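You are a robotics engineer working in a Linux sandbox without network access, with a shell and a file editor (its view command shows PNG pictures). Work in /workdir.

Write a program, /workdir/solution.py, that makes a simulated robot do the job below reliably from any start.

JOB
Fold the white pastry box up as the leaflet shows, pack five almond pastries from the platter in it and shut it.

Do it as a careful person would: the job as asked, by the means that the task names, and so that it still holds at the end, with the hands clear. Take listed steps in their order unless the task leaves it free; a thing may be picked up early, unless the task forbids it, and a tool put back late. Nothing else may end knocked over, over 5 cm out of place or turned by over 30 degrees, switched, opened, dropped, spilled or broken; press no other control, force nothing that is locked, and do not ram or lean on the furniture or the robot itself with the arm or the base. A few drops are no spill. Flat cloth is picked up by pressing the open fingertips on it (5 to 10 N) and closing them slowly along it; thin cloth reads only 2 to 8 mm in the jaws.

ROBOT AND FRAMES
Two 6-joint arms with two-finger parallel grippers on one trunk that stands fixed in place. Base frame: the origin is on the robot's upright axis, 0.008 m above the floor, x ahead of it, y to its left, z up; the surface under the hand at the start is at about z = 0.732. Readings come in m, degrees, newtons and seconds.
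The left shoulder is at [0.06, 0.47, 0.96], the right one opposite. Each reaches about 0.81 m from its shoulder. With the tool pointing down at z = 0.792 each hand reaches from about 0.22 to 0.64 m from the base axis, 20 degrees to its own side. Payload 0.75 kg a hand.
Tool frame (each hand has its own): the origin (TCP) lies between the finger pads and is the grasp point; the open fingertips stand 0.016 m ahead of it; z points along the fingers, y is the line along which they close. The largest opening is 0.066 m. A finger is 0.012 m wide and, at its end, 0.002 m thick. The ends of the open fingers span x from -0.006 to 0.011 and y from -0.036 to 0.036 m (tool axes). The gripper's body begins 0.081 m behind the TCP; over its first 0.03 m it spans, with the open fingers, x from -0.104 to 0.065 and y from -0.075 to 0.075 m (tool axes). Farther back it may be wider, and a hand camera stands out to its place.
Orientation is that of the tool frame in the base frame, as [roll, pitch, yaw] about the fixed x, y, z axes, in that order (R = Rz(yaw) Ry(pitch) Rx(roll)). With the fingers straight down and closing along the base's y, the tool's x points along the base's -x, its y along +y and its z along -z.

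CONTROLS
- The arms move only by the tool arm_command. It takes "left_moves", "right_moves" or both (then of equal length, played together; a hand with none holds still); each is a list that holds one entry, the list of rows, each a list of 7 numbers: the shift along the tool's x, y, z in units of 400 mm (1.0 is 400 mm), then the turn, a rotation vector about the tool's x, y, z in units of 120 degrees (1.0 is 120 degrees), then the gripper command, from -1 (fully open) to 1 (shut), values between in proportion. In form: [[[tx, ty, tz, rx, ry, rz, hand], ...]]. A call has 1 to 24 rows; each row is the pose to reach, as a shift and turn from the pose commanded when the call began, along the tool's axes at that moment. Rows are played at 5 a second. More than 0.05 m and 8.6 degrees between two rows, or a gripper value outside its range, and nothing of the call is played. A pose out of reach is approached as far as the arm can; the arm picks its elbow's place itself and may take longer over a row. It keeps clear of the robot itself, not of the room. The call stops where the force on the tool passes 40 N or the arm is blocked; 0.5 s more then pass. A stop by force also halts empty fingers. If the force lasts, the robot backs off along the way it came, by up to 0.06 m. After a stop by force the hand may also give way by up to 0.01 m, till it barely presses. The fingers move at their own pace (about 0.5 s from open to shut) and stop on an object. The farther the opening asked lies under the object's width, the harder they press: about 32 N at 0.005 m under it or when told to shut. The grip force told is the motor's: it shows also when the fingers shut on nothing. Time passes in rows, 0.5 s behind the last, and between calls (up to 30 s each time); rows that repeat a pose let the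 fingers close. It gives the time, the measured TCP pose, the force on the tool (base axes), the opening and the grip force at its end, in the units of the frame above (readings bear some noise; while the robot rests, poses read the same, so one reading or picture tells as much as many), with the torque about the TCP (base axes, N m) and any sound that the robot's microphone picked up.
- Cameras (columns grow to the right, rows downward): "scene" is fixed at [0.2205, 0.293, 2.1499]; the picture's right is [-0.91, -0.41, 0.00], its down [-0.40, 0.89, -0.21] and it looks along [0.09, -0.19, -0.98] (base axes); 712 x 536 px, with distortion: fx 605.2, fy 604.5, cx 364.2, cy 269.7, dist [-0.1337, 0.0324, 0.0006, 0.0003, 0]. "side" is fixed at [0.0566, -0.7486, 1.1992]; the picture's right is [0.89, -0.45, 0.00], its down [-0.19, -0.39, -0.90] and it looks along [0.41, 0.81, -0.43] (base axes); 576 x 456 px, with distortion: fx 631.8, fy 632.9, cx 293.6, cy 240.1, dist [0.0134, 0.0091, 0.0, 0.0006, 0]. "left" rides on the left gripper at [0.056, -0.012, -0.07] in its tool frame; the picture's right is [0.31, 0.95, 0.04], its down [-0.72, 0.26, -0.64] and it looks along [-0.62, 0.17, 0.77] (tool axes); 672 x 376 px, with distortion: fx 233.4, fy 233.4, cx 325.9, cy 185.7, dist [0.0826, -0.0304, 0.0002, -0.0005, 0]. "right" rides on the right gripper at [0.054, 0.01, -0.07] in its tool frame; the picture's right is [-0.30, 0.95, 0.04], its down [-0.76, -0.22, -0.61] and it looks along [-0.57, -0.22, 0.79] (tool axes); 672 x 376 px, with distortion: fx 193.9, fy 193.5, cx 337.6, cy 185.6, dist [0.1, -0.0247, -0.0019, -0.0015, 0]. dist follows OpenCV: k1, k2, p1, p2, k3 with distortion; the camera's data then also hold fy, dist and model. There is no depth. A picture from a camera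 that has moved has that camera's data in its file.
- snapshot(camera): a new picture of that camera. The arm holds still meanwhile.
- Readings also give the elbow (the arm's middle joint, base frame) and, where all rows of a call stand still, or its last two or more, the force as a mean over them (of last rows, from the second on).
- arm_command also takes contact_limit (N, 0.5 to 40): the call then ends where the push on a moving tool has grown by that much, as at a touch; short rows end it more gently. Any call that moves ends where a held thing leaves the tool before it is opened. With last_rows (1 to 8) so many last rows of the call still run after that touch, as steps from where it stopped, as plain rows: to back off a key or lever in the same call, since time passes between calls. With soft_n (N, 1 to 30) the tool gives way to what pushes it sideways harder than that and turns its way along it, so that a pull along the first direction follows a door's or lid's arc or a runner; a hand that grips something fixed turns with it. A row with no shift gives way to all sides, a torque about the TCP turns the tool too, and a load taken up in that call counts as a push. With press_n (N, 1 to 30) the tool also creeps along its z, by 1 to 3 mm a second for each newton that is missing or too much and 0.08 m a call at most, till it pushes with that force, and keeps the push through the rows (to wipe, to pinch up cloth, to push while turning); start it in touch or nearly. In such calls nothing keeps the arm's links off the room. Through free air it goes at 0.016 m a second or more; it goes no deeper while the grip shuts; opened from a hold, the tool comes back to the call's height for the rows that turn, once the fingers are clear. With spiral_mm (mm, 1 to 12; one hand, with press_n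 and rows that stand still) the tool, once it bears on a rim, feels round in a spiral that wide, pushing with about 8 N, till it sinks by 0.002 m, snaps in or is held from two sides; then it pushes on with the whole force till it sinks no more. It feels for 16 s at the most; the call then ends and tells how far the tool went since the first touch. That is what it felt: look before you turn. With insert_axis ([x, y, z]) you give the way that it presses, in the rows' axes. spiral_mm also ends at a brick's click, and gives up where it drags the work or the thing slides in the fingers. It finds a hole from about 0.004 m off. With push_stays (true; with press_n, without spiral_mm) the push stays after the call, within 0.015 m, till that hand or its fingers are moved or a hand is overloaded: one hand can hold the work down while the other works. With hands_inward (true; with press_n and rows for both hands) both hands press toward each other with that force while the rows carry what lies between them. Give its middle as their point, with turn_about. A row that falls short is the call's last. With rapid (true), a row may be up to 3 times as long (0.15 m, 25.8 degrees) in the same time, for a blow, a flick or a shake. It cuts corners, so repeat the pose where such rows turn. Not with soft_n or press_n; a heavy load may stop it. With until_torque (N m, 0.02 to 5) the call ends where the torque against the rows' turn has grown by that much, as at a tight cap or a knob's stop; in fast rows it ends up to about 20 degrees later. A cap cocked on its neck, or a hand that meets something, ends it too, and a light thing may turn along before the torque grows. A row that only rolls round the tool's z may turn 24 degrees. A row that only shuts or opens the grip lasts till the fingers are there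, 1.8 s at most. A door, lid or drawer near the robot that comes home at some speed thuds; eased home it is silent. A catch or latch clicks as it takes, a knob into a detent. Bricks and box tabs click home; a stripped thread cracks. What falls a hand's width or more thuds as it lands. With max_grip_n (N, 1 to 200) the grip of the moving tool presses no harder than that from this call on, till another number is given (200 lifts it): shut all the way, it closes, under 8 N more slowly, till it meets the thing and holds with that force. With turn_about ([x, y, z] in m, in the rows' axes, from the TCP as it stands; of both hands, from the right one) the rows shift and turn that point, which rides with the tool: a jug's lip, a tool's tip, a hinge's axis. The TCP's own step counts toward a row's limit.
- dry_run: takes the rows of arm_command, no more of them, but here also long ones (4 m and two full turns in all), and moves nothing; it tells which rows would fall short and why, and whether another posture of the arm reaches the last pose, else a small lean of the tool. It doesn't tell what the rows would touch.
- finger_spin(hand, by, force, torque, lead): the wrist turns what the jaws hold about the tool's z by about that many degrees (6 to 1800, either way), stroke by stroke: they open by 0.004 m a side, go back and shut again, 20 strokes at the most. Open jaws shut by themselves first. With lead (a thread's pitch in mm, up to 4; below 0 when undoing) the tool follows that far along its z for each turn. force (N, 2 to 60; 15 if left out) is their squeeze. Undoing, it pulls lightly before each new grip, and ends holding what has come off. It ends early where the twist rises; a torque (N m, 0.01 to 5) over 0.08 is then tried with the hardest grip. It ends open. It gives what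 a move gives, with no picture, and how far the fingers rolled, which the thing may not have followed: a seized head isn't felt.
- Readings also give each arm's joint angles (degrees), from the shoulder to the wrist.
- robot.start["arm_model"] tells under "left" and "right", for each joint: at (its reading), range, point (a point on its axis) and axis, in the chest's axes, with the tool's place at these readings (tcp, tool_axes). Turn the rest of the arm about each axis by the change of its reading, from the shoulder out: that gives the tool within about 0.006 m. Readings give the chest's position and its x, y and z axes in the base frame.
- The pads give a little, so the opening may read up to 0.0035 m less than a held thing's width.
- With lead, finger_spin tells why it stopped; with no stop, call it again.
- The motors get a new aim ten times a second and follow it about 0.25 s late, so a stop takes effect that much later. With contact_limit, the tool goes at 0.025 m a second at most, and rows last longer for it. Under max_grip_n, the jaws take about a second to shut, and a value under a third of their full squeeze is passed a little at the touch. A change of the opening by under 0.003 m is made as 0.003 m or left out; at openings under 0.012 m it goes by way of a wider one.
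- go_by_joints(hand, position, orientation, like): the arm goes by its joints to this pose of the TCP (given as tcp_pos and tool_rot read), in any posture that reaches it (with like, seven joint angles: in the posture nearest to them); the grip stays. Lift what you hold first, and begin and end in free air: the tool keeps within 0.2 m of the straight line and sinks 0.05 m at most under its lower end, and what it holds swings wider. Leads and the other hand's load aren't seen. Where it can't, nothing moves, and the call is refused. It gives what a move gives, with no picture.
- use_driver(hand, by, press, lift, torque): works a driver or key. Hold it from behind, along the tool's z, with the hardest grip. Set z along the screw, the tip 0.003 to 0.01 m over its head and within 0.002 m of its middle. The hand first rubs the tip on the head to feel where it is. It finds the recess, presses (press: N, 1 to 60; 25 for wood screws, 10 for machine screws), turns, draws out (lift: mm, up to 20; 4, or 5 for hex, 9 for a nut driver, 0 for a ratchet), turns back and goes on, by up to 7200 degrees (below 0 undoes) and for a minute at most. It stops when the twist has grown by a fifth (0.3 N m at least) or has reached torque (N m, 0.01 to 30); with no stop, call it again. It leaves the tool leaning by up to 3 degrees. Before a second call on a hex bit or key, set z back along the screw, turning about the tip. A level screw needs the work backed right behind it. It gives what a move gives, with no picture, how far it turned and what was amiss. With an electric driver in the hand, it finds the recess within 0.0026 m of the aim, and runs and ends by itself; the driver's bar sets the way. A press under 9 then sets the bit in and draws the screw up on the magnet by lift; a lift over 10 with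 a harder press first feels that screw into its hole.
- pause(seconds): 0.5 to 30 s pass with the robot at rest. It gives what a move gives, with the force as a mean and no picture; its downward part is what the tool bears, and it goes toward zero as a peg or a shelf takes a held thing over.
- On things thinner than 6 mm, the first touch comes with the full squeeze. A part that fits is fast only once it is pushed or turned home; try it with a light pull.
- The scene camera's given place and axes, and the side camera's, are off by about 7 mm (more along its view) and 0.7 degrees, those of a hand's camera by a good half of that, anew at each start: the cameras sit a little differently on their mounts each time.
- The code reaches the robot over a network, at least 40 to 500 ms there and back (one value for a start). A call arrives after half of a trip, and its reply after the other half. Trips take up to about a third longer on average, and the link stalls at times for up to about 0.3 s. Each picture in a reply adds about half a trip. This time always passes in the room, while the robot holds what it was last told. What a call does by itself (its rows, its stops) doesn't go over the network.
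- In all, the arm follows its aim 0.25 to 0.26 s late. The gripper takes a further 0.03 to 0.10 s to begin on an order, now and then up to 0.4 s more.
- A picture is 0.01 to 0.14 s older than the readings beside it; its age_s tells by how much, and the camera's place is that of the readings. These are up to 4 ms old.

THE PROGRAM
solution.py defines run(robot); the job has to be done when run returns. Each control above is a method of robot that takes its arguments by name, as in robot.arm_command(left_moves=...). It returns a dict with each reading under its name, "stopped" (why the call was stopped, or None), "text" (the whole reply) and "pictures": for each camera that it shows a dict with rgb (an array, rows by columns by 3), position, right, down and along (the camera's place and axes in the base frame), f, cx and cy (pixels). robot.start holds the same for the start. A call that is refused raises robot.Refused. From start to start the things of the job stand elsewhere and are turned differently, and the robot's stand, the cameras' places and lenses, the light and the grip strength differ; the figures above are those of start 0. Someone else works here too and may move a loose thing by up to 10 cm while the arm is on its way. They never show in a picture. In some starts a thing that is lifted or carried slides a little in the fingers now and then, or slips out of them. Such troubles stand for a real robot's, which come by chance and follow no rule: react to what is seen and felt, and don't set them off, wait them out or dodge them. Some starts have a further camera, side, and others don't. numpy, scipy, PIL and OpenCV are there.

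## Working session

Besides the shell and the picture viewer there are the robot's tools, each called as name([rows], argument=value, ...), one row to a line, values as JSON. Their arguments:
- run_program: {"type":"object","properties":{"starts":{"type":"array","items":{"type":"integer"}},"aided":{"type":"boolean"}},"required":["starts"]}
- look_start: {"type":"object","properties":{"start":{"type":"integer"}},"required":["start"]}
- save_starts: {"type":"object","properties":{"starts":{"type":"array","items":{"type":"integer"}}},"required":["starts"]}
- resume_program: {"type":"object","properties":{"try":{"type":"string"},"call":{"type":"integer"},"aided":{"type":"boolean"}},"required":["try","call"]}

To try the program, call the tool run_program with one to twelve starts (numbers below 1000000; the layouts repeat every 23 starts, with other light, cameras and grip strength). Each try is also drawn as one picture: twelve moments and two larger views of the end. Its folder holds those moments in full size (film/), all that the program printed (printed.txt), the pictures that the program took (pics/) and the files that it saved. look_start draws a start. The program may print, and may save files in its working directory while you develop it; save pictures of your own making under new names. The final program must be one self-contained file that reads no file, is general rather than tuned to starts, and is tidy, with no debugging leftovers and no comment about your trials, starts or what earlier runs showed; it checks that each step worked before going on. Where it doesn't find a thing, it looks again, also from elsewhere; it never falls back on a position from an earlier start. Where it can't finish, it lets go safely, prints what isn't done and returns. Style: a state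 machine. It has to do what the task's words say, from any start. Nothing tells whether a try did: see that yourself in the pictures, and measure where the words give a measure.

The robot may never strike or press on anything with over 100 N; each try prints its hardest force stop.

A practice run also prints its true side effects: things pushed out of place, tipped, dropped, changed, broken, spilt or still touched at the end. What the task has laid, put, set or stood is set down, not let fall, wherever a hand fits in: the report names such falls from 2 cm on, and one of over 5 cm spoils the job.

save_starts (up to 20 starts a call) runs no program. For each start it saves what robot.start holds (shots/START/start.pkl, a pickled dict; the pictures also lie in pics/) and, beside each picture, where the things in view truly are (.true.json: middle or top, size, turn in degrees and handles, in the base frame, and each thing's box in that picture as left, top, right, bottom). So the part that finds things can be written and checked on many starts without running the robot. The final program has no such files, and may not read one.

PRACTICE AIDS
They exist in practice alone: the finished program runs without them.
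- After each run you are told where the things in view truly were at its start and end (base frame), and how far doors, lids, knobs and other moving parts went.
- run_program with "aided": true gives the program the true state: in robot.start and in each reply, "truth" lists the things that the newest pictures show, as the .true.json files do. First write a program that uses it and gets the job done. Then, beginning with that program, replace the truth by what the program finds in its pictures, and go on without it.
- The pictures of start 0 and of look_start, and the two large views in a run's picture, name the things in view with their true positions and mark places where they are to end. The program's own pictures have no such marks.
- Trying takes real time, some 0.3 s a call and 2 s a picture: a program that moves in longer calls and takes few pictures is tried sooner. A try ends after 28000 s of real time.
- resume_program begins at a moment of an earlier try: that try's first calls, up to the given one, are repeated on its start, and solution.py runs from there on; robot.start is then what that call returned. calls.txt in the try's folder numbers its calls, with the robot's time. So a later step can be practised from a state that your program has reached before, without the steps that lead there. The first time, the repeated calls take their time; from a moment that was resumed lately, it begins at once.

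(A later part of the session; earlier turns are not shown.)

```bash
cd /workdir && cat src/base.py src/kin.py src/view.py src/arm.py
```

```text
import re

import numpy as np
import cv2
from scipy import ndimage, optimize
from scipy.spatial.transform import Rotation

HANDS = ("left", "right")
TIP = 0.016
OPEN = 0.066
UP = np.array([0.0, 0.0, 1.0])
DOWN = np.diag([-1.0, 1.0, -1.0])


def vec(*a):
    return np.array(a, float)


def unit(v):
    return v / np.linalg.norm(v)


def turn(axis, degrees):
    x, y, z = unit(np.asarray(axis, float))
    K, a = np.array([[0, -z, y], [z, 0, -x], [-y, x, 0]]), np.radians(degrees)
    return np.eye(3) + np.sin(a) * K + (1 - np.cos(a)) * K @ K


def rotvec(R):
    return Rotation.from_matrix(R).as_rotvec(degrees=True)


def frame(R=np.eye(3), p=(0, 0, 0)):
    T = np.eye(4)
    T[:3, :3], T[:3, 3] = R, p
    return T


def inv(T):
    return frame(T[:3, :3].T, -T[:3, :3].T @ T[:3, 3])


def apply(T, P):
    return np.asarray(P, float) @ T[:3, :3].T + T[:3, 3]


def about(point, axis, degrees):
    R = turn(axis, degrees)
    return frame(R, np.asarray(point) - R @ np.asarray(point))


def shift(*p):
    return frame(p=np.ravel(p))


def blend(A, B, t):
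    R = A[:3, :3] @ Rotation.from_rotvec(t * rotvec(A[:3, :3].T @ B[:3, :3]), degrees=True).as_matrix()
    return frame(R, (1 - t) * A[:3, 3] + t * B[:3, 3])


def tool_axes(z, y):
    z = unit(np.asarray(z, float))
    y = unit(y - z * np.dot(y, z))
    return np.column_stack([np.cross(y, z), y, z])


def sin(degrees):
    return np.sin(np.radians(degrees))


def cos(degrees):
    return np.cos(np.radians(degrees))


class Chain:
    """Kinematics of one arm; poses are those of the point between the fingertips."""

    USED = [0, 1, 3, 4, 5, 6]

    def __init__(self, model, chest):
        self.at = np.array(model["at"])[self.USED]
        self.range = np.array(model["range"])[self.USED]
        points = apply(chest, model["point"])[self.USED]
        axes = (np.array(model["axis"]) @ chest[:3, :3].T)[self.USED]
        R = Rotation.from_matrix(np.array(model["tool_axes"]).T).as_matrix()
        tip = chest @ frame(R, model["tcp"]) @ shift(0, 0, TIP)
        undo, self.points, self.axes = np.eye(4), [], []
        for point, axis, angle in zip(points, axes, self.at):
            self.points.append(apply(undo, point))
            self.axes.append(np.round(undo[:3, :3] @ axis))
            undo = undo @ about(point, axis, -angle)
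        self.shoulder = points[1]
        upper = self.points[2] - self.points[1]
        self.upper, self.bend = np.linalg.norm(upper), np.arctan2(upper[0], upper[2])
        self.fore = np.linalg.norm(points[4] - points[2])
        self.hand = np.linalg.norm(tip[:3, 3] - points[4])
        self.home = frame(np.round((undo @ tip)[:3, :3]), (undo @ tip)[:3, 3])

    def links(self, q):
        T, out = np.eye(4), []
        for point, axis, angle in zip(self.points, self.axes, q):
            T = T @ about(point, axis, angle)
            out.append(T)
        return out

    def forward(self, q):
        return self.links(q)[-1] @ self.home

    def jacobian(self, q):
        links = self.links(q)
        tip = (links[-1] @ self.home)[:3, 3]
        axes = np.array([T[:3, :3] @ a for T, a in zip(links, self.axes)])
        points = np.array([apply(T, p) for T, p in zip(links, self.points)])
        return np.vstack([np.cross(axes, tip - points).T, axes.T])

    def weight(self, q):
        """Rough torque of gravity on the shoulder and the elbow."""
        links = self.links(q)
        elbow, wrist = apply(links[2], self.points[2]), apply(links[4], self.points[4])
        masses = ((0.8, (self.shoulder + 2 * elbow) / 3), (0.73, (elbow + wrist) / 2),
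                  (0.8, apply(links[-1] @ self.home, [0, 0, -0.12])))
        out = links[0][:3, 0]
        return [9.81 * sum(m * (p - joint) @ out for m, p in masses[k:])
                for k, joint in enumerate((self.shoulder, elbow))]

    def inverse(self, T, near=None):
        """Joint angles for a pose, elbow up, or None if it is out of reach."""
        d = T[:3, 3] - self.hand * T[:3, 2] - self.shoulder
        a, b, c = self.upper, self.fore, np.linalg.norm(d)
        if not abs(a - b) < c < a + b:
            return None
        lean = np.arctan2(np.hypot(d[0], d[1]), d[2]) - np.arccos((a * a + c * c - b * b) / (2 * a * c))
        elbow = np.pi - np.arccos((a * a + b * b - c * c) / (2 * a * b))
        q = np.degrees([np.arctan2(d[1], d[0]) * self.axes[0][2], lean - self.bend, elbow + self.bend])
        M = (turn(self.axes[0], q[0]) @ turn(self.axes[1], q[1] + q[2])).T @ T[:3, :3] @ self.home[:3, :3].T
        roll, spin = np.arctan2(M[1, 2], M[0, 2]), np.arctan2(M[2, 1], -M[2, 0])
        roll, pitch, spin = np.degrees([roll, np.arccos(np.clip(M[2, 2], -1, 1)), spin])
        signs = vec(self.axes[3][2], 1, self.axes[5][2])
        options = [np.r_[q, (signs * w + 180) % 360 - 180]
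                   for w in ((roll, pitch, spin), (roll + 180, -pitch, spin + 180))]
        if near is None:
            return options[0]
        return min(options, key=lambda o: np.abs(o - near).max())




class View:
    """One picture with its lens; `pose` is the camera's frame in the base frame."""

    def __init__(self, picture):
        self.rgb = np.asarray(picture["rgb"]).astype(np.float32)
        axes = np.column_stack([picture["right"], picture["down"], picture["along"]])
        self.pose = frame(Rotation.from_matrix(axes).as_matrix(), picture["position"])
        self.focal = vec(picture["f"], picture.get("fy", picture["f"]))
        self.centre = vec(picture["cx"], picture["cy"])
        self.dist = np.asarray(picture.get("dist", np.zeros(5)), float)
        self.size = vec(self.rgb.shape[1], self.rgb.shape[0])
        corners = self.rays(vec([0, 0], [1, 0], [0, 1], [1, 1]) * self.size)
        self.widest = 1.05 * (corners[:, :2] ** 2).sum(1).max()

    def bend(self, xy):
        k1, k2, p1, p2, k3 = self.dist
        x, y = xy[..., 0], xy[..., 1]
        r = x * x + y * y
        gain = 1 + r * (k1 + r * (k2 + r * k3))
        return np.stack([x * gain + 2 * p1 * x * y + p2 * (r + 2 * x * x),
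                         y * gain + p1 * (r + 2 * y * y) + 2 * p2 * x * y], -1)

    def rays(self, pixels):
        """Directions in the camera's frame."""
        goal = (np.asarray(pixels, float) - self.centre) / self.focal
        xy = goal.copy()
        for _ in range(15):
            xy = np.clip(xy + goal - self.bend(xy), -1.3 * np.abs(goal) - 0.02, 1.3 * np.abs(goal) + 0.02)
        return np.concatenate([xy, np.ones_like(xy[..., :1])], -1)

    def project(self, P):
        """Pixels of points given in the camera's frame."""
        xy = P[..., :2] / np.maximum(P[..., 2:], 1e-4)
        over = np.sqrt(np.maximum((xy ** 2).sum(-1, keepdims=True) / self.widest, 1))
        return self.bend(xy / over) * over * self.focal + self.centre

    def inside(self, pixels, border=2):
        return ((pixels > border) & (pixels < self.size - 1 - border)).all(-1)


def sample(image, pixels):
    flat = np.clip(pixels.reshape(-1, 2), -9, 9999).astype(np.float32)
    count = len(flat)
    flat = np.resize(flat, (count // 1000 + 1, 1000, 2))
    out = cv2.remap(image, flat, None, cv2.INTER_LINEAR, borderMode=cv2.BORDER_REPLICATE)
    return out.reshape(-1, *image.shape[2:])[:count].reshape(*pixels.shape[:-1], *image.shape[2:])


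class Trouble(Exception):
    """A step did not work out."""


class Arm:
    """One arm: its calibration, its last command and its last reading."""

    STIFFNESS = vec(3.0, 4.0, 3.5, 2.0, 2.5, 0.5)
    HAND = vec([3, 3, -8, 8], [3, -3, -8, 8], [1, 9, -34, 14], [1, -9, -34, 14], [0, 13, -66, 21], [0, -13, -66, 21],
               [0, -57, -114, 28], [0, -25, -117, 30], [0, 25, -117, 30], [0, 57, -114, 28], [55, 0, -94, 22],
               [-86, 0, -128, 33], [-48, 0, -138, 22], [0, 0, -150, 36], [0, 0, -190, 32]) / 1000

    def __init__(self, name, start):
        self.name = name
        self.chain = Chain(start["arm_model"][name], frame(np.array(start["chest axes"]).T, start["chest position"]))
        self.offset, self.grasp = np.zeros(6), np.eye(4)
        self.read(start)
        self.mount = inv(self.chain.forward(self.q)) @ View(start["pictures"][name]).pose
        self.aim_gap = self.gap
        self.assume(self.q)

    def read(self, reply):
        R = Rotation.from_euler("xyz", reply[self.name + "_tool_rot"], degrees=True).as_matrix()
        angles = np.array(reply[self.name + "_joint angles"])[Chain.USED]
        q = self.chain.inverse(frame(R, reply[self.name + "_tcp_pos"]) @ shift(0, 0, TIP), angles)
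        self.q = angles if q is None or np.abs(q - angles).max() > 1.5 else q
        self.gap = reply[self.name + "_finger_gap"]
        self.grip = reply[self.name + "_finger_force"]
        self.force = np.array(reply[self.name + "_ft_force"])

    def assume(self, q):
        """Take q as what the motors are now told."""
        self.told, self.wanted = q.copy(), self.q.copy()
        self.slack, self.trim = np.full(6, 0.5), np.zeros(6)
        self.aim, self.aim_push = self.tips, np.zeros(3)

    @property
    def pose(self):
        return self.chain.forward(self.q + self.offset)

    @property
    def tips(self):
        """The frame that the steps are planned in: between the fingertips, y closing, z going in."""
        return self.pose @ inv(self.grasp)

    def angles(self, T):
        q = self.chain.inverse(T)
        return None if q is None else q - self.offset

    def margin(self, q):
        """Degrees to the nearest joint limit or to a stretched elbow or wrist; negative out of reach."""
        if q is None:
            return -90.0
        return min((q - self.chain.range[:, 0]).min(), (self.chain.range[:, 1] - q).min(), q[4] - 8, q[2] - 22)

    def balls(self, q, gap):
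        """Balls (x, y, z, radius) that fill out the fingers (the first six), the hand and the forearm."""
        links = self.chain.links(q + self.offset)
        hand = self.HAND + np.outer([1, -1] * 3 + [0] * (len(self.HAND) - 6), (0, gap / 2, 0, 0))
        fore = np.linspace(apply(links[2], self.chain.points[2]), apply(links[4], self.chain.points[4]), 6)
        return np.r_[np.c_[apply(links[-1] @ self.chain.home, hand[:, :3]), hand[:, 3]], np.c_[fore, [0.045] * 6]]

    def lag(self, q):
        """How far friction leaves each joint off its command, going up and going down."""
        shoulder, elbow = self.chain.weight(q)
        return (vec(-0.15, 0.2, 0.25 * elbow - 0.85, -0.3, -0.3, -0.3),
                vec(0.15, 0.25 * shoulder + 0.55, 0.3 * elbow - 0.1, 0.3, 0.3, 0.3))

    def command(self, T, push):
        """Motor angles that bring the tool to T with the given push, allowing for friction."""
        q = self.angles(T @ self.grasp)
        if self.margin(q) < -4 or np.abs(q - self.wanted).max() > 90:
            self.assume(self.told)
            raise Trouble(f"a pose is out of the {self.name} arm's reach")
        self.slack = np.clip(self.slack - (q - self.wanted) / 0.12, 0, 1)
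        rising, falling = self.lag(q)
        self.wanted, self.aim, self.aim_push = q, T, push
        load = self.chain.jacobian(q)[:3].T @ push / self.STIFFNESS
        slack = 0.5 + (self.slack - 0.5) * np.interp(-push[2], (0, 10), (1.0, 0.45))
        q = q - rising - slack * (falling - rising) + load + self.trim
        return np.clip(q, self.chain.range[:, 0] + 0.5, self.chain.range[:, 1] - 0.5)


class Path:
    """Steps (pose, finger gap, push) for one arm, five a second."""

    def __init__(self, arm):
        self.arm, self.steps = arm, []

    @property
    def end(self):
        return self.steps[-1] if self.steps else (self.arm.aim, self.arm.aim_gap, self.arm.aim_push)

    def to(self, T=None, gap=None, push=None, step=0.035, degrees=7.0, rows=1):
        A, gap0, push0 = self.end
        T, gap = A if T is None else T, gap0 if gap is None else gap
        push = push0 if push is None else np.asarray(push, float) * np.ones(3)
        rows = int(np.ceil(max(rows, np.linalg.norm(T[:3, 3] - A[:3, 3]) / step,
                               np.linalg.norm(rotvec(A[:3, :3].T @ T[:3, :3])) / degrees)))
        for t in np.arange(1, rows + 1) / rows:
            self.steps.append((blend(A, T, t), gap0 + t * (gap - gap0), push0 + t * (push - push0)))
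        return self


class Rig:
    """Both arms and the cameras."""

    def __init__(self, robot):
        self.robot = robot
        self.left, self.right = self.arms = [Arm(name, robot.start) for name in HANDS]
        self.heard = ""

    def take(self, reply):
        for arm in self.arms:
            arm.read(reply)
        self.heard += " ".join(line for line in reply["text"].split("\n") if "sound" in line)
        return reply

    def rows(self, arm, motors, gaps):
        home, rows = inv(arm.chain.forward(arm.told) @ shift(0, 0, -TIP)), []
        for q, gap in zip(motors, gaps):
            D = home @ arm.chain.forward(q) @ shift(0, 0, -TIP)
            rows.append([*(D[:3, 3] / 0.4).tolist(), *(rotvec(D[:3, :3]) / 120).tolist(),
                         float(np.clip(1 - 2 * gap / OPEN, -1, 1))])
        arm.told, arm.aim_gap = motors[-1], gaps[-1]
        return [rows]

    def play(self, *paths, sliding=True, **options):
        """Play the paths together; with `sliding`, what is between the fingers may give way."""
        count = max(len(path.steps) for path in paths)
        tracks = [[np.r_[path.arm.told, path.arm.aim_gap]] for path in paths]
        for k in range(count):
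            goals, parts = [], 1
            for path, track in zip(paths, tracks):
                T, gap, push = path.steps[k] if k < len(path.steps) else path.end
                goals.append(np.r_[path.arm.command(T, push), gap])
                A, B = (path.arm.chain.forward(q[:6]) @ shift(0, 0, -TIP) for q in (track[-1], goals[-1]))
                parts = max(parts, np.linalg.norm(B[:3, 3] - A[:3, 3]) / 0.046,
                            np.linalg.norm(rotvec(A[:3, :3].T @ B[:3, :3])) / 7.8)
            for goal, track in zip(goals, tracks):
                track.extend(np.linspace(track[-1], goal, int(np.ceil(parts)) + 1)[1:])
        k = 1
        while k < len(tracks[0]):
            moves = {}
            for path, track in zip(paths, tracks):
                part = np.array(track[k:k + 24])
                moves[path.arm.name + "_moves"] = self.rows(path.arm, part[:, :6], part[:, 6])
            reply = self.take(self.robot.arm_command(**moves, **options))
            if "out of reach" in reply["text"]:
                for path in paths:
                    path.arm.assume(path.arm.q)
                raise Trouble("an arm fell short of its aim")
            if not reply["stopped"]:
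                k += 24
            elif sliding and "left the tool" in reply["text"]:
                row = re.search(r"in row (\d+)", reply["text"])
                k += int(row.group(1)) if row else 24
                for path in paths:
                    path.arm.told = path.arm.q
            else:
                for path in paths:
                    path.arm.assume(path.arm.q)
                raise Trouble(str(reply["stopped"]))

    def jump(self, arm, q):
        """Go straight to these joint angles, which also makes the command known exactly."""
        q = q - np.where(q > arm.q, *arm.lag(q))
        tcp = arm.chain.forward(q) @ shift(0, 0, -TIP)
        self.take(self.robot.go_by_joints(
            hand=arm.name, position=tcp[:3, 3].tolist(), like=np.insert(q, 2, 0).tolist(),
            orientation=Rotation.from_matrix(tcp[:3, :3]).as_euler("xyz", degrees=True).tolist()))
        arm.assume(q)

    def look(self, camera):
        view = View(self.robot.snapshot(camera=camera)["pictures"][camera])
        for arm in self.arms:
            if arm.name == camera:
                view.q, view.gap, view.pose = arm.q, arm.gap, arm.pose @ arm.mount
        return view
```

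```bash
cd /workdir && cat src/box.py src/room.py
```

```text
CARD = 0.003
HALF = CARD / 2


def mirrored(half):
    return half + [(-x, y) for x, y in half[::-1]]


def blank():
    """The die-cut blank: name -> (parent, hinge point, outward direction, outline), flat, in mm.

    x runs from the near side to the far side, y from the front wall to the lid.
    """
    parts = {
        "floor": (None, (0, 0), (0, 1), mirrored([(111.5, -91.6), (111.5, 91.6)])),
        "front": ("floor", (0, -91.6), (0, -1), mirrored([(111.5, -140.8), (111.5, -91.6)])),
        "rim": ("front", (0, -140.8), (0, -1), mirrored([(109.2, -147.5), (109.2, -140.8)])),
        "inner": ("rim", (0, -147.5), (0, -1),
                  mirrored([(45, -195.1), (45, -198.2), (78, -198.2), (78, -195.1), (106.4, -195.1), (108.9, -147.5)])),
        "back": ("floor", (0, 91.6), (0, 1), mirrored([(111.5, 91.6), (111.5, 140.8)])),
        "lid": ("back", (0, 140.8), (0, 1), mirrored([(107.5, 140.8), (107.5, 314)])),
        "flap": ("lid", (0, 314), (0, 1), mirrored([(102.7, 314), (91, 355.3)])),
    }
    for side, s in (("near", -1), ("far", 1)):
        for name, parent, hinge, out, outline in (
                ("side", "floor", (111.5, 0), (1, 0), [(111.5, -88.2), (161.1, -88.2), (161.1, 88.2), (111.5, 88.2)]),
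                ("front ear", side + " side", (136.8, -88.2), (0, -1),
                 [(113.8, -148.6), (149, -148.6), (159.2, -130), (159.2, -88.2), (113.8, -88.2)]),
                ("back ear", side + " side", (136.8, 88.2), (0, 1),
                 [(113.8, 88.2), (159.2, 88.2), (159.2, 126), (149, 144.4), (113.8, 144.4)]),
                ("wing", "lid", (106.6, 227.5), (1, 0),
                 [(106.6, 146), (118, 149.5), (128, 158), (138.2, 171.9), (148.5, 191.2), (148.5, 291.7), (106.6, 307.8)])):
            parts[f"{side} {name}"] = (parent, (s * hinge[0], hinge[1]), (s * out[0], out[1]),
                                       [(s * x, y) for x, y in outline][::s])
    return parts


class Panel:
    """A stiff part of the blank. Its frame: x along its crease, y across the panel, z to the box's inside."""

    def __init__(self, parent, hinge, out, outline):
        self.parent = parent
        self.flat = frame(tool_axes(UP, vec(*out, 0)), vec(*hinge, 0) / 1000)
        self.outline = apply(inv(self.flat), np.c_[outline, np.zeros(len(outline))] / 1000)
        self.length = self.outline[:, 1].max()


PANELS = {name: Panel(*data) for name, data in blank().items()}


class Box:
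    """Where the box's floor is and how far each crease is bent."""

    def __init__(self, pose, angles=None):
        self.pose = pose
        self.angles = {name: 0.0 for name in PANELS} | (angles or {})

    def crease(self, name):
        """The frame that the panel would have if its own crease were flat."""
        parent = PANELS[name].parent
        return self.pose if parent is None else self.panel(parent) @ inv(PANELS[parent].flat) @ PANELS[name].flat

    def panel(self, name):
        return self.crease(name) @ frame(turn((1, 0, 0), self.angles[name]))

    def bent(self, angles):
        return Box(self.pose, self.angles | angles)

    def blocks(self):
        return [block(self.panel(name), panel.outline.min(0), panel.outline.max(0)) for name, panel in PANELS.items()]

    def rim(self):
        """Points along the edges of all panels."""
        return np.vstack([apply(self.panel(name), np.linspace(panel.outline, np.roll(panel.outline, 1, 0), 8).reshape(-1, 3))
                          for name, panel in PANELS.items()])


def block(pose, low, high):
    return inv(pose), np.asarray(low, float), np.asarray(high, float)


def clearance(balls, blocks):
    """Least distance between balls (x, y, z, radius) and blocks."""
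    least = 1.0
    for undo, low, high in blocks:
        P = apply(undo, balls[:, :3])
        out = np.maximum(low - P, P - high)
        least = min(least, (np.linalg.norm(np.maximum(out, 0), axis=1) + np.minimum(out.max(1), 0) - balls[:, 3]).min())
    return least


def grasp(flip, lean):
    """The tool's pose in the frame of a step: turned over or not, and leaning about the closing line."""
    return (shift(0, 0, -0.0049 * abs(sin(lean))) @ frame(turn((0, 1, 0), lean) @ turn(UP, 180 * flip))
            @ shift(-0.0033, 0, 0))


def between(frames):
    """The frames, with more of them where they lie far apart."""
    out = [frames[0]]
    for A, B in zip(frames, frames[1:]):
        count = int(max(np.linalg.norm(B[:3, 3] - A[:3, 3]) / 0.04, np.linalg.norm(rotvec(A[:3, :3].T @ B[:3, :3])) / 14))
        out += [blend(A, B, t) for t in np.arange(1, count + 1) / (count + 1)] + [B]
    return out


class Task:
    """The frames that a hand is to go through, led by one that lies `above` the first (a height or a vector)."""

    def __init__(self, arm, frames, gap, lean=0, above=0.06):
        self.arm, self.gap, self.leans = arm, gap, range(-lean, lean + 1, 10) if np.isscalar(lean) else lean
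        self.frames = [shift(above * UP if np.isscalar(above) else above) @ frames[0], *frames]


class Cramped(Trouble):
    """The box has to stand elsewhere for this step; the argument says where."""


class Mover(Rig):
    """Brings the hands to their work without touching anything on the way."""

    BODY = [block(np.eye(4), (-0.3, -0.63, 0.76), (0.187, 0.63, 0.836))] + [
        block(shift(0.06, y, 0.83), (-0.1, -0.1, 0), (0.135, 0.1, 0.06)) for y in (-0.47, 0.47)]

    def __init__(self, robot):
        super().__init__(robot)
        self.box, self.origin, self.table, self.things = None, None, 0.76, []

    def other(self, arm):
        return self.right if arm is self.left else self.left

    def ease(self, arm, postures, gap, box, fingers=False, beside=None):
        """How comfortable a run of postures is: 1 with ample room, below 0 if it can't be done.

        The fingers count against the box and the table only if `fingers` is set; `beside` is the other arm.
        """
        if any(q is None for q in postures) or np.abs(np.diff(postures, axis=0)).max(initial=0) > 70:
            return -9.0
        margin = min(arm.margin(q) for q in postures) / 10
        if margin < 0:
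            return margin - 2
        balls = np.array([arm.balls(q, gap) for q in postures])
        body, balls = balls[:, 0 if fingers else 6:].reshape(-1, 4), balls.reshape(-1, 4)
        room = min(clearance(balls, self.BODY + self.things), (body[:, 2] - body[:, 3]).min() - self.table + 0.01,
                   clearance(body, box.blocks() if box else []) + 0.01)
        if beside is not None:
            apart = np.linalg.norm(balls[:, None, :3] - beside[:, :3], axis=2) - balls[:, 3:] - beside[:, 3]
            room = min(room, apart.min() + 0.005)
        return min(1.0, margin, room / 0.015)

    def choose(self, arm, frames, gap, leans, box, beside=None):
        """The best way to hold the tool through these frames: (worth, ease, grasp)."""
        best, frames = (-99.0, -99.0, None), between(frames)
        for lean in sorted(leans, key=abs):
            for flip in (0, 1):
                if best[0] > 1 - abs(lean) / 150:
                    return best
                G = grasp(flip, lean)
                postures = [arm.angles(F @ G) for F in frames]
                ease = self.ease(arm, postures, gap, box, beside=beside)
                roll = abs(postures[0][5] - arm.q[5]) if ease > -9 else 0
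                best = max(best, (ease - abs(lean) / 150 - roll / 4000, ease, G), key=lambda option: option[0])
        return best

    def aside(self, arm):
        other = self.other(arm)
        return other.balls(other.q, other.gap)

    def travel(self, arm, goal):
        """Go to these joint angles, by a detour if the straight way is not free."""
        beside, gap = self.aside(arm), max(arm.gap, arm.aim_gap)

        def raised(q, up, back):
            T = arm.chain.forward(q + arm.offset)
            inward = unit((arm.chain.shoulder - T[:3, 3]) * (1, 1, 0))
            return arm.angles(shift(up * UP + back * inward) @ T)

        def ease(stops):
            if any(q is None for q in stops):
                return -9.0
            way = [q for a, b in zip(stops, stops[1:]) for q in np.linspace(a, b, int(np.abs(b - a).max() / 8) + 3)]
            return self.ease(arm, way or stops, gap, self.box, True, beside)

        enough, ways = min(0.9, ease([arm.q]), ease([goal])) - 0.05, []
        for rise in [None] + [(up, back) for up in (0.05, 0.11, 0.18) for back in (0, 0.06)]:
            middle = [raised(q, *rise) for q in (arm.q, goal)] if rise else []
            for stops in [middle[:1], middle[1:], middle][:1 + len(middle)]:
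                ways.append((ease([arm.q, *stops, goal]), stops))
                if ways[-1][0] >= enough:
                    break
            if ways[-1][0] >= enough:
                break
        worth, stops = max(ways, key=lambda way: way[0])
        if worth < min(0, enough):
            raise Trouble(f"the {arm.name} arm has no free way")
        for q in stops + [goal]:
            self.jump(arm, q)

    def fits(self, box):
        """Whether the box can stand there: on the table, and clear of the other things."""
        u, v, _ = apply(inv(self.origin), box.pose[:3, 3])
        return -0.065 < u < 0.16 and -0.35 < v < 0.14 and self.spare(box) > min(0.014, self.spare(self.box) - 0.001)

    def spare(self, box):
        return clearance(np.pad(box.rim(), ((0, 0), (0, 1))), self.BODY + self.things)

    def make_room(self, *tasks):
        """Make sure that the box stands where the hands can do these tasks."""
        def ease(box, least=-9.0):
            move, worst = box.pose @ inv(self.box.pose), 1.0
            for task in tasks:
                if worst > least:
                    frames = [move @ F for F in task.frames]
                    worst = min(worst, self.choose(task.arm, frames, task.gap, task.leans, box)[1])
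            return worst

        best, goal = ease(self.box) + 0.15, None
        if best > 0.45:
            return
        moves = [vec(x, y, a) for x in range(-120, 121, 20) for y in range(-270, 181, 30) for a in (-12, 0, 12)]
        for move in sorted(moves, key=lambda move: np.linalg.norm(move * (1, 1, 6))):
            cost = np.linalg.norm(move * (1, 1, 6)) / 250
            if best > 1 - cost:
                break
            pose = shift(*move[:2] / 1000, 0) @ self.box.pose @ frame(turn(UP, move[2]))
            if all(self.fits(Box(blend(self.box.pose, pose, t), self.box.angles)) for t in (1, 0.66, 0.33)):
                worth = ease(Box(pose, self.box.angles), best + cost)
                if worth > 0.1 and worth - cost > best:
                    best, goal = worth - cost, pose
        if goal is not None:
            raise Cramped(goal)

    def approach(self, task, alone=True):
        """Bring the hand to the first frame of the task, held so that it can go through all of them."""
        arm = task.arm
        if alone:
            self.make_room(task)
        _, ease, G = self.choose(arm, task.frames, task.gap, task.leans, self.box, self.aside(arm))
        if ease < -0.1:
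            raise Trouble(f"the {arm.name} hand has no room")
        self.travel(arm, arm.angles(shift(0.004 * UP) @ task.frames[0] @ G))
        arm.grasp = G
        arm.aim = arm.tips
        return Path(arm).to(task.frames[0], task.gap).to().to()

    def withdraw(self, arm, gap=None, by=0.06):
        """Let go, take the load off and draw the fingers back."""
        back = unit(UP - arm.pose[:3, 2])
        path = Path(arm).to(gap=gap, push=0, rows=2).to()
        self.play(path.to(shift(0.008 * back) @ arm.aim, rows=2).to(shift(by * back) @ arm.aim, step=0.02))
```

```bash
cd /workdir && cat src/fold.py src/dev.py exp/common.py exp/e5.py exp/e6.py
```

```text
def straddle(H, inner, tilt, gap, along=0.0):
    """Fingers across a crease H: the inner fingertip at (y, z) = inner, the closing line raised by tilt."""
    y, z = vec(0, cos(tilt), sin(tilt)), vec(0, sin(tilt), -cos(tilt))
    return H @ frame(tool_axes(z, y), vec(along, *inner) + y * gap / 2)


def swung(H, degrees):
    """The motion that turns things about a crease."""
    return about(H[:3, 3], H[:3, 0], degrees)


def opening(slant, depth):
    """Finger gap round a panel that meets the closing line at `slant`, its edge `depth` up the outer finger."""
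    return max(CARD, (depth * cos(slant) + CARD) / sin(slant) - 0.096 * depth)


def span(a, b, step):
    """From a (left out) to b in steps no longer than step."""
    return np.linspace(a, b, int(np.ceil(abs(b - a) / step - 1e-6)) + 1)[1:]


class Folder(Mover):
    """The folds of the box."""

    def lift_ear(self, name):
        """Press beside the crease with one finger and raise the ear's end with the other."""
        arm, H, length = self.left, self.box.crease(name), PANELS[name].length
        gap, inner, start, top = length + 0.005, (-0.005, HALF), -2.1, 46
        frames = [straddle(H, inner, tilt, gap) for tilt in (start, top)]
        path = self.approach(Task(arm, frames, OPEN)).to(straddle(H, (-0.006, 0.012), start, OPEN), step=0.02)
        path.to(straddle(H, (-0.006, HALF + 0.001), start, OPEN), step=0.004)
        path.to(straddle(H, (-0.006, HALF), start, OPEN), push=-2 * UP).to().to(frames[0], gap).to()
        self.play(path.to(push=-13 * UP).to(gap=gap - 0.012).to(rows=5), max_grip_n=7)
        inset, path = arm.gap + 0.001 - length, Path(arm)
        for tilt in span(start, top, 3.5):
            inner = (-inset - 0.004 * tilt / top, HALF)
            path.to(straddle(H, inner, tilt, arm.gap), push=-14 * UP - 4 * H[:3, 1])
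        self.play(path)
        self.note('lifted', arm)
        path = Path(arm)
        for tilt in span(top, 24, 6):
            path.to(straddle(H, inner, tilt, arm.gap), push=-8 * UP)
        self.play(path.to(straddle(H, inner, 24, OPEN), OPEN, push=0, rows=2))
        self.withdraw(arm)
        self.box.angles[name] = 20

    def raise_by_ear(self, side, top=54):
        """Take the raised back ear across its width and turn the side up with it."""
        arm, H, width = self.left, self.box.crease(side + " side"), 0.0454
        along = apply(inv(H) @ self.box.panel(side + " back ear"), (0, 0.029, 0))[0]
        F = straddle(H, (0.0023, HALF), -1, width, along)
        path = self.approach(Task(arm, [F, swung(H, top) @ F], OPEN, 20))
        path.to(shift(0.012 * UP) @ F, step=0.02).to(shift(0.003 * UP) @ F, rows=2)
        path.to(gap=width + 0.002, rows=2).to(F, width - 0.015, push=-3 * UP, rows=3).to(rows=3)
        self.play(path, max_grip_n=22)
        path = Path(arm)
        for tilt in span(0, top, 3.5):
            path.to(swung(H, tilt) @ F, push=-8 * UP)
        self.play(path.to(rows=8))
        self.note('top', arm)
        path = Path(arm)
        for tilt in span(top, top - 22, 6):
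            path.to(swung(H, tilt) @ F, push=-3 * UP)
        self.play(path, max_grip_n=200)
        self.withdraw(arm, 0.06)
        self.box.angles[side + " side"] = 25

    def astride(self, name, angle, height, along=0.0):
        """Fingers astride a wall bent to angle, their tips `height` from its crease."""
        H = self.box.crease(name)
        return straddle(H, (height * cos(angle), height * sin(angle)), angle - 90, 0, along)

    def turn_up(self, name, goal, first, room=0.0, along=0.0, hold=3.0, steepest=50):
        """One stroke: close the fingers round a panel's edge, the tool tilted by `first`, and bend it toward goal.

        `room` is how far the crease floats over the table; it is brought down as the fingers close.
        """
        arm, H, angle, length = self.left, self.box.crease(name), self.box.angles[name], PANELS[name].length
        first = max(first, angle - 90)
        depth = min((length - 0.004) * sin(angle - first), (length * sin(angle) + room - 0.002) / cos(first))
        shut = 90 if depth > 0.029 else 58

        def width(slant):
            return opening(slant, depth)

        def holding(tilt, slant):
            a = tilt + slant
            edge = length * vec(cos(a), sin(a)) + HALF * vec(sin(a), -cos(a))
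            return straddle(H, edge + depth * vec(sin(tilt), -cos(tilt)), tilt, -width(slant), along)

        slant, last = angle - first, min(steepest, goal - shut + 3)
        start, wide = holding(first, slant), min(OPEN, width(slant) + 0.018)
        path = self.approach(Task(arm, [start, holding(first, shut), holding(last, shut)], wide, 10, 0.05))
        path.to(start @ shift(0, 0.002, -0.004), step=0.015).to().to(start, width(slant), rows=3)
        path.to(push=-7 * UP)
        for s in span(slant, shut, 3.5):
            path.to(holding(first, s), max(0, width(s) - 0.010))
        self.play(path.to(gap=0, rows=2)); self.note('shut', arm)
        slant = min(np.arange(slant, 91), key=lambda s: abs(width(s) - arm.gap - 0.001) - s * 1e-7)
        path = Path(arm).to(holding(first, slant), step=0.004)
        for tilt in span(first, last, 3.5):
            path.to(holding(tilt, slant))
        self.play(path); self.note(f'top {slant:.0f}', arm)
        self.take(self.robot.pause(seconds=hold))
        path = Path(arm)
        for tilt in span(last, max(-10, 0.58 * (last + slant) - slant), 6):
            path.to(holding(tilt, slant), push=-2 * UP)
        self.play(path)
        self.withdraw(arm, min(OPEN, arm.gap + 0.022), by=0.05)
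        self.box.angles[name] = 0.57 * (last + slant)

    def twist_ear(self, name, goal=132):
        """Pinch an ear of a standing side and swing it in, leaning on it so that the box stays put."""
        arm, H, angle = self.left, self.box.crease(name), self.box.angles[name]
        up = np.sign(H[2, 0])
        F = H @ frame(tool_axes((-up, 0, 0), UP), (0.004 * up, 0.034, 0))
        path = self.approach(Task(arm, [swung(H, a) @ F for a in (angle, 65, goal)], 0.025, 20, 0.04))
        path.to(swung(H, angle) @ F, step=0.015).to(gap=0, rows=3).to().to(push=-12 * UP)
        for a in span(angle, goal, 7):
            path.to(swung(H, a) @ F)
        path.to(rows=6)
        for a in span(goal, 0.55 * goal, 7):
            path.to(swung(H, a) @ F)
        self.play(path)
        self.withdraw(arm, 0.022, by=0.04)
        self.box.angles[name] = 0.53 * goal

    def drag(self, goal):
        """Slide the empty box to another pose with the fingertips on its floor."""
        arm, options = self.left, []
        for spot in ((0, 0.03), (-0.05, 0.04), (0.05, 0.04), (0, -0.03)):
            start = straddle(self.box.pose, (spot[1] - 0.03, HALF), 0, 0.06, spot[0])
            end = goal @ inv(self.box.pose) @ start
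            task = Task(arm, [start, end], 0.06, 30, 0.07)
            options.append((self.choose(arm, task.frames, 0.06, task.leans, None)[0], task))
        task = max(options, key=lambda option: option[0])[1]
        _, start, end = task.frames
        path = self.approach(task, alone=False).to(shift(0.006 * UP) @ start, step=0.02)
        self.play(path.to(start, push=-10 * UP, rows=3).to(end, step=0.008, degrees=1.5).to())
        self.withdraw(arm, by=0.07)
        self.box.pose = goal

    def fold_side(self, side):
        name = side + " side"
        for _ in range(4):
            if self.see().angles[side + " back ear"] > 9:
                break
            self.lift_ear(side + " back ear")
        self.raise_by_ear(side)
        assert self.see().angles[name] > 10
        for _ in range(4):
            angle = self.box.angles[name]
            if angle < 75:
                self.turn_up(name, 137, 0 if angle < 45 else -12, hold=3 if angle < 45 else 12)
                self.see()

    def raise_front(self):
        """The left hand lifts the box by its near side, the right gets under the front flap and stands it up."""
        left, right, box = self.left, self.right, self.box
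        hold = self.astride("near side", box.angles["near side"], 0.015, 0.0)
        lifted = swung(box.panel("flap") @ shift(0, PANELS["flap"].length, 0), -5) @ hold
        H = box.crease("front")

        def pushing(out, height):
            return straddle(H, (out, height), 0, 0, 0.07) @ frame(turn(UP, 90))

        arc = [pushing(0.103 * cos(a) - 0.010, 0.103 * sin(a) - 0.038) for a in (28, 36, 44, 52, 60)]
        arc += [pushing(0.064 * cos(a) + 0.004, 0.064 * sin(a) - 0.003) for a in (66, 74, 82, 90, 95)]
        before, under = pushing(0.12, 0.006), pushing(0.096, 0.004)
        lifting = Task(left, [hold, lifted], 0.03, 30)
        raising = Task(right, [before, under, *arc], 0, (-25, 25, -35, 35, -45, 45), 0.04)
        self.make_room(lifting, raising)
        self.play(self.approach(lifting, alone=False).to(hold, step=0.02).to(gap=0, rows=3).to().to(lifted, step=0.008))
        self.play(self.approach(raising, alone=False).to(before, step=0.015).to(under, step=0.008)); self.note('under', left, right)
        self.play(Path(left).to(hold, rows=8).to(push=-8 * UP), Path(right).to(arc[0], rows=8)); self.note('down', left, right)
        path = Path(right)
        for F in arc[1:]:
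            path.to(F, step=0.006)
        self.play(path); self.note('up', left, right)
        self.take(self.robot.pause(seconds=8))
        path = Path(right)
        for a in span(90, 48, 5):
            path.to(pushing(0.064 * cos(a) + 0.004 + 0.02 * max(0, 1 - (a - 48) / 21), 0.064 * sin(a) - 0.003))
        self.play(path)
        self.play(Path(right).to(pushing(0.12, 0.08), step=0.02))
        self.withdraw(left, 0.025)
        box.angles["front"] = 50

    def front_point(self, front, rim, inner, inset=0.0):
        """In the front crease's (y, z): a point on the inner wall's outside, with the creases so bent."""
        box = self.box.bent({"front": front, "rim": rim, "inner": inner})
        return apply(inv(box.crease("front")) @ box.panel("inner"), (0, 0.0476 - inset, -HALF))[1:]

    def pin(self, u, v):
        """Both fingertips on the flat card, side by side across the box."""
        return self.box.pose @ frame(tool_axes(-UP, vec(1, 0, 0)), (u, v, HALF))

    def press(self, task, force):
        F = task.frames[1]
        path = self.approach(task, alone=False).to(shift(0.006 * UP) @ F, step=0.02)
        self.play(path.to(F, push=-force * UP, rows=3).to())

    def crease_front(self):
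        """Pinch the inner wall and lean it over, so that both creases at the front wall's top keep a bend."""
        arm, H, angles = self.left, self.box.crease("front"), self.box.angles

        def holding(bend, depth, thick=0.0):
            tilt = max(-10, sum(bend) - 79)
            gap = opening(min(90, sum(bend) - tilt), depth) + thick
            return straddle(H, self.front_point(*bend) + depth * vec(sin(tilt), -cos(tilt)), tilt, -gap, 0.025), gap

        rest, half, full, end = [angles[name] for name in ("front", "rim", "inner")], (28, 10, 45), (14, 78, 45), (32, 48, 27)
        start, gap = holding(rest, 0.036)
        frames = [start, holding(half, 0.036)[0], *(holding(bend, 0.052)[0] for bend in np.linspace(half, full, 5))]
        path = self.approach(Task(arm, frames, min(OPEN, gap + 0.024), 20)).to(start, step=0.015).to(gap=gap, rows=3)
        for k, bend in enumerate(np.linspace(rest, half, 14)):
            F, gap = holding(bend, 0.036)
            path.to(F, max(0, gap - 0.010), push=-k * UP)
        self.play(path.to(rows=5)); self.note('half', arm)
        path = Path(arm).to(push=0, rows=2).to(holding(half, 0.036, 0.004)[0], 0.016, rows=2)
        self.play(path.to(holding(half, 0.058, 0.004)[0], rows=4).to(push=-8 * UP, rows=2).to(holding(half, 0.058)[0], 0, rows=3).to().to()); self.note('deep', arm)
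        path = Path(arm)
        for bend in np.linspace(half, full, 16):
            path.to(holding(bend, 0.056)[0], push=-13 * UP)
        self.play(path); self.note('creased', arm)
        self.take(self.robot.pause(seconds=10))
        path = Path(arm)
        for k, bend in enumerate(np.linspace(full, end, 10)):
            path.to(holding(bend, 0.052)[0], push=(k - 9) * UP)
        self.play(path)
        self.withdraw(arm, 0.028, by=0.065)
        self.box.angles.update(front=36, rim=48, inner=27)

    def lock_front(self):
        """The left hand pins the box; the right stands the front up, rolls the inner wall over and squeezes it home."""
        arm, H, angles = self.right, self.box.crease("front"), self.box.angles

        def rolling(front, total):
            rim = np.interp(total - front, (0, 100, 180), (0, 58, 88))
            tip = self.front_point(front, rim, total - front - rim, 0.010)
            across = 0.048 * vec(cos(front), sin(front)) + (HALF, 0) - tip
            tilt = np.clip(np.degrees(np.arctan2(across[1], across[0])), -40, np.interp(total, (230, 270), (0, 4)))
            gap = across[0] / cos(tilt) if total > 150 else 0.044
            return straddle(H, tip, tilt, gap), gap

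        def reached(front):
            tip = apply(inv(H) @ arm.tips, (0, -arm.gap / 2, 0))[1:] - 0.052 * vec(cos(front + 6), sin(front + 6))
            return np.degrees(np.arctan2(tip[1], tip[0])) % 360 + 2

        rest = vec(angles["front"], angles["front"] + angles["rim"] + angles["inner"])
        stages = [rest, vec(60, 150), vec(83, 150), vec(83, 165)]
        frames = [rolling(*stage)[0] for stage in stages + [(83, 195), (90, 230), (90, 273)]]
        before = shift(0.018 * H[:3, 1]) @ frames[0]
        pinning = Task(self.left, [self.pin(0, 0.045)], 0.04, (-35,), 0.06)
        task = Task(arm, [before, *frames], 0.044, 30, 0.03)
        self.make_room(task, pinning)
        self.press(pinning, 18)
        path = self.approach(task, alone=False).to(before, step=0.012).to(frames[0], step=0.008)
        for a, b in zip(stages, stages[1:]):
            for t in span(0, 1, 4 / np.abs(b - a).max()):
                path.to(*rolling(*(a + t * (b - a))))
        self.play(path); self.note('stood', arm)
        total, force = 165, 12
        for _ in range(22):
            front = np.interp(total, (195, 220), (83, 90))
            F, gap = rolling(front, min(273, total + 7))
            squeeze = force * max(0, sin(total - 180)) / 1500
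            self.play(Path(arm).to(F, max(0, gap - squeeze), -force * max(0.3, cos(total - 180)) * UP, rows=3).to())
            now = reached(front); self.note(f'{force} N {now:.0f}', arm)
            force = min(24, force + 3) if now < total + 4 else max(10, force - 7)
            total = max(now, 165)
            if arm.gap < 0.0105:
                break
        self.play(Path(arm).to(rolling(90, 273)[0], 0, push=-12 * UP, rows=3).to(rows=3)); self.note('home', arm)
        self.play(Path(arm).to(gap=0.04, push=0, rows=4).to(rows=4)); self.note('open', arm)
        self.box.angles.update(front=90, rim=90, inner=90)


import pickle, json, time, traceback
np.set_printoptions(precision=4, suppress=True, linewidth=160)
_out = open('out.txt', 'w')
def P(*a): print(*a, file=_out, flush=True)
def I(x): return ','.join(str(int(round(v))) for v in x)
def mm(x): return (np.asarray(x) * 1000).round(1)

class Spy:
    def __init__(s, robot):
        s.r = robot; s.start = robot.start; s.Refused = robot.Refused; s.n = 0; s.T = {}; s.all = []; s.upd(robot.start)
    def upd(s, o):
        s.o = {**s.__dict__.get("o", {}), **o}; s.now = {}; s.all = o.get('truth') or []
        for t in s.all:
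            if 'box' in t['name']: s.T[t['name'][17:]] = t; s.now[t['name'][17:]] = t
        for k, t in list(s.now.items()):
            side = k.split(' ')[0] + ' side'
            if k.endswith('ear') and side not in s.now and '' in s.T:
                a = np.array(t['axis']); a = a * np.sign(a[2] + 1e-9); y = s.T['']['yaw']
                if a[2] > .1: s.T[side] = dict(now=float(np.degrees(np.arctan2(a[2], (a[0] * cos(y) + a[1] * sin(y)) * (1 if 'right' in k else -1)))))
    def __getattr__(s, name):
        def f(**kw):
            s.n += 1; o = getattr(s.r, name)(**kw); s.upd(o)
            extra = [l for l in o['text'].split('\n') if l and not l.startswith(('stops so', 'time_s', 'left_', 'right_', 'chest', 'left joints', 'right joints'))]
            if extra and name != 'snapshot': P('   !', s.n, *extra)
            return o
        return f
    def box(s):
        t = s.T['']; yaw = t['yaw']
        if 'left side' in s.now and 'right side' in s.now:
            d = np.array(s.now['right side']['pivot']) - s.now['left side']['pivot']; yaw = np.degrees(np.arctan2(d[1], d[0]))
        return frame(turn(UP, yaw), t['centre'])
    def angles(s):
        last = s.__dict__.setdefault('last', {}); new = {k: t['now'] for k, t in sorted(s.T.items()) if abs(t.get('now', 0) - last.get(k, 0)) > 1.4}; last.update(new)
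        return ' '.join(f"{''.join(w[0] for w in k.split())}={a:.0f}" for k, a in new.items())
    def say(s, tag, *arms):
        B = s.box(); b = s.T['']; bs = f"B{I(B[:3,3]*1000)} {b['yaw']:.0f}/{b['tilt']}"
        P(f'{s.n:3d} {tag}', *[f"{a.name[0]}{I((inv(B)@a.tips)[:3,3]*1000)} e{I(B[:3,:3].T@(a.tips[:3,3]-a.aim[:3,3])*1000)} F{I(a.force)} g{a.gap*1000:.0f}/{a.grip:.0f}" for a in arms],
          bs * (bs != s.__dict__.get('bs')), s.angles()); s.bs = bs

def D6(x): return frame(Rotation.from_rotvec(x[:3], degrees=True).as_matrix(), np.array(x[3:]) / 1000)

NAMES = {'front wall': 'front', 'wall top': 'rim', 'inner wall': 'inner', 'back wall': 'back', 'lid': 'lid', 'lid flap': 'flap'}
for _a, _b in (('left', 'near'), ('right', 'far')):
    for _c, _d in (('side', 'side'), ('front ear', 'front ear'), ('back ear', 'back ear'), ('lid wing', 'wing')): NAMES[f'{_a} {_c}'] = f'{_b} {_d}'
def true_box(s, z=None):
    box = Box(s.box(), {NAMES[k]: t['now'] for k, t in s.T.items() if k in NAMES})
    A = [(apply(inv(box.pose), box.crease(NAMES[k])[:3, 3]), t['pivot']) for k, t in s.now.items() if k in NAMES] + [(np.zeros(3), s.T['']['centre'])]
    if len(A) > 3:
        a, b = (np.array([complex(*x[i][:2]) for x in A]) for i in (0, 1))
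        r = ((b - b.mean()) * (a - a.mean()).conj()).sum(); r /= abs(r); c = b.mean() - r * a.mean()
        box.pose = frame(turn(UP, np.degrees(np.angle(r))), (c.real, c.imag, box.pose[2, 3]))
    if z: box.pose[2, 3] = z
    return box
class X(Folder):
    def __init__(x, robot):
        x.s = Spy(robot)
        if 'arm_model' not in robot.start or 'left' not in robot.start.get('pictures', {}) or 'right' not in robot.start['pictures']:
            x.s.start = dict(robot.start); x.s.start['arm_model'] = MODEL
            x.s.start['pictures'] = {h: x.s.snapshot(camera=h)['pictures'][h] for h in HANDS}
        super().__init__(x.s); x.L = L = x.left; x.R = R = x.right
        L.offset = vec(0.62, 0.07, 0.14, -1.72, -0.26, 0.89); L.mount = D6([0.24, -0.54, -0.01, 1.56, 4.57, -2.75]) @ L.mount
        R.offset = vec(1.8, .3, -.3, -3.7, -.8, -4.2)
        for a in x.arms: x.jump(a, a.angles(shift(0, 0, .012) @ a.pose))
        x.table = .7399; x.see()
        if 'Mock' in str(x.s.r):
            import os; x.box.angles.update({n: a for n in PANELS for k, a in json.loads(os.environ.get('A', '{}')).items() if n.endswith(k)})
            if 'B' in os.environ: x.box.pose[:2, 3] = eval(os.environ['B'])
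        x.origin = frame(p=(.411, .2, .7414)); x.things = [block(frame(turn(UP, 145), (.49, -.202, .74)), (-.073, -.165, 0), (.073, .165, .03))]
    def do(x, f, *a, **k):
        for i in range(3):
            try: f(*a, **k); return x.see()
            except Cramped as c: P('drag to', mm(c.args[0][:2, 3]), rotvec(c.args[0][:3, :3])[2].round()); x.drag(c.args[0]); x.see()
        raise Trouble('cramped')
    def see(x):
        if x.box and 'Mock' in str(x.s.r): return x.box
        x.take(x.s.pause(seconds=1)); x.look('scene'); x.box = true_box(x.s, 0.7414); x.note('see'); return x.box
    def note(x, tag, *arms): x.s.say(tag, *arms)
    def go(x, tag, *paths, **k): x.play(*paths, **k); x.note(tag, *[p.arm for p in paths])

def run(robot):
    try: main(X(robot))
    except Exception: P(traceback.format_exc()[-500:])
def main(x):
    x.travel(x.R,x.R.angles(frame(DOWN,(.35,-.3,.92))))
    x.do(x.crease_front)
    x.drag(frame(turn(UP,8),(.38,.08,.7414))); x.see()
    x.do(x.lock_front)
def main(x):
    R=x.R; H=x.box.crease('front')
    F0=straddle(H,(-0.004,0.007),0,0)
    R.grasp=min((grasp(f,l) for f in (0,1) for l in range(-30,31,10)), key=lambda G: np.linalg.norm(rotvec((inv(F0@G)@R.pose)[:3,:3])))
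    R.aim=R.tips
    def at(gap,z,tilt=0): return straddle(H,(0.002,z),tilt,-gap)
    x.go('pos',Path(R).to(at(.045,.03),.045,rows=3).to(at(.028,.018),.028,rows=4).to(at(.028,.009),rows=4).to())
    x.go('sq',Path(R).to(at(.02,.008),.008,rows=4).to(rows=3))
    x.go('sq',Path(R).to(at(.012,.007),0,rows=4).to(rows=5))
    x.go('sq',Path(R).to(rows=8))
    if R.gap>.012:
        x.go('lift',Path(R).to(at(R.gap,.006,-10),rows=4).to(rows=5))
        x.go('lift',Path(R).to(at(R.gap,.006,-20),rows=4).to(rows=5))
    x.go('seat',Path(R).to(at(R.gap,.007,5),push=-10*UP,rows=4).to(rows=5))
    x.go('open',Path(R).to(at(.03,.009),.03,push=0,rows=4).to(rows=5))
    x.see()
```

```bash
cd /workdir
cat exp/e7.py; cat tools/mx.sh tools/out.sh; ls runs | tail -5; cat runs/045_start2/out.txt; tail -5 runs/045_start2/calls.txt
```

```text
XA,XB=0.0082,-0.0016
def run(robot):
    x=X(robot); L=x.L; name='far side'
    for psi,lam,sink,G in((0,0,.0025,4),(0,0,.0036,4),(22,0,.0036,4),(22,30,.0036,4),(0,0,.0025,7),(22,15,.0036,4),(22,30,.0042,4),(0,30,.0036,4)):
      try:
        Lf=PANELS[name].length; x.rig.look('scene'); H=x.box.crease(name); out=[x.box.angles[name]]
        g=(Lf+.003+(XA-XB)*sin(psi))/cos(psi); p0=-np.degrees(sink/g)
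        def pose(f,g_,z=0,lam=0,phi=0,y=0):
            T=frame(turn(UP,-f*psi))@straddle(np.eye(4),(0,0),p0,g_,f)@frame(turn((0,1,0),-lam))@shift(-XA,0,0)
            return H@shift(0,-.003+y,HALF+z)@frame(turn((1,0,0),phi))@T
        f=x.best(lambda f:[pose(f,g,0,l,p) for l,p in((0,0),(lam,0),(lam,20))],[1,-1]); x.o=(f,)
        x.travel(pose(f,OPEN,.01,y=-.002),OPEN,z=.77)
        p=Path(L).to(pose(f,OPEN,.002,y=-.002),step=.004).to(pose(f,g+.001),g+.001,push=-2*UP).to().to(push=-15*UP).to()
        x.rig.play(p.to(gap=g-.007).to(rows=6),max_grip_n=G); x.rig.look('scene')
        def foot():
            b=x.box; return f"{b.angles[name]}:{mm(apply(inv(b.panel(name))@L.pose,[XB,f*L.gap/2,0]))[2]}/{L.grip}"
        tips=mm(apply(inv(x.box.crease(name))@L.pose,[[XB,f*L.gap/2,0],[XA,f*L.gap/2,0],[XA,-f*L.gap/2,0]]))[:,1:].ravel(); out+=[tips,foot()]
        for l in np.arange(7.5,lam+1,7.5): x.rig.play(Path(L).to(pose(f,g,0,l),degrees=2.6)); out.append(foot())
        for phi in np.arange(2.5,20,2.5):
            x.rig.play(Path(L).to(pose(f,g,0,lam,phi),rows=2)); out.append(foot())
            if L.grip<1 or x.box.angles[name]>15: break
        x.rig.play(Path(L).to(pose(f,OPEN,0,lam,phi),OPEN,push=-3*UP,rows=3),max_grip_n=200); P(psi,lam,sink,G,*out)
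      except Trouble as e: P(e,L.force); x.rig.jump(L,shift(0,0,.03)@L.pose)
    x.go('up',shift(0,0,.05)@L.aim,push=0)
#!/bin/bash
/workdir/tools/mk.sh src/base.py src/kin.py src/view.py src/arm.py src/box.py src/room.py src/fold.py src/dev.py exp/model.py exp/common.py "$@"
#!/bin/bash
cd /workdir; date; n=$(ls runs | tail -1 | cut -d_ -f1); for d in runs/${n}_*; do echo $d; cat $d/out.txt; done
041_start2
042_start2
043_start2
044_start2
045_start2
  6 see B390,95,745 2/2 fw=87 iw=58 lbe=67 lfe=89 ls=89 rbe=68 rfe=89 rs=89 wt=80
   ! 7 stopped in row 10 (right hand): the held thing left the tool; the commanded pose is now the measured one
  8 pos r0,-76,16 e2,2,8 F-11,-16,2 g28/3 B392,95,742 2/0 iw=67 wt=86
  9 sq r-1,-81,19 e4,5,13 F13,20,-6 g17/17 B393,99,744 3/2 fw=89 iw=84 wt=82
 10 sq r-1,-82,19 e4,5,14 F2,5,-5 g17/16 B394,96,744 3/2 iw=86
 11 sq r-1,-82,19 e4,5,14 F3,5,-5 g17/15  wt=81
 12 lift r0,-84,13 e3,4,12 F8,11,-7 g13/22 B393,99,748 2/3 bw=-2 iw=100 wt=72
 13 lift r0,-84,13 e1,5,10 F10,16,-8 g15/24 B391,98,747 2/4 iw=104 wt=68
 14 seat r-1,-86,17 e3,2,10 F8,12,13 g9/21 B395,98,741 1/0 bw=0 fw=90 iw=110 wt=70
 15 open r-1,-76,23 e3,5,14 F13,20,-5 g30/0 B396,99,741 1/0 iw=108
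 17 see  
217 534.1 s arm_command
218 537.0 s arm_command
219 539.9 s arm_command
220 541.7 s pause
221 542.1 s snapshot
```

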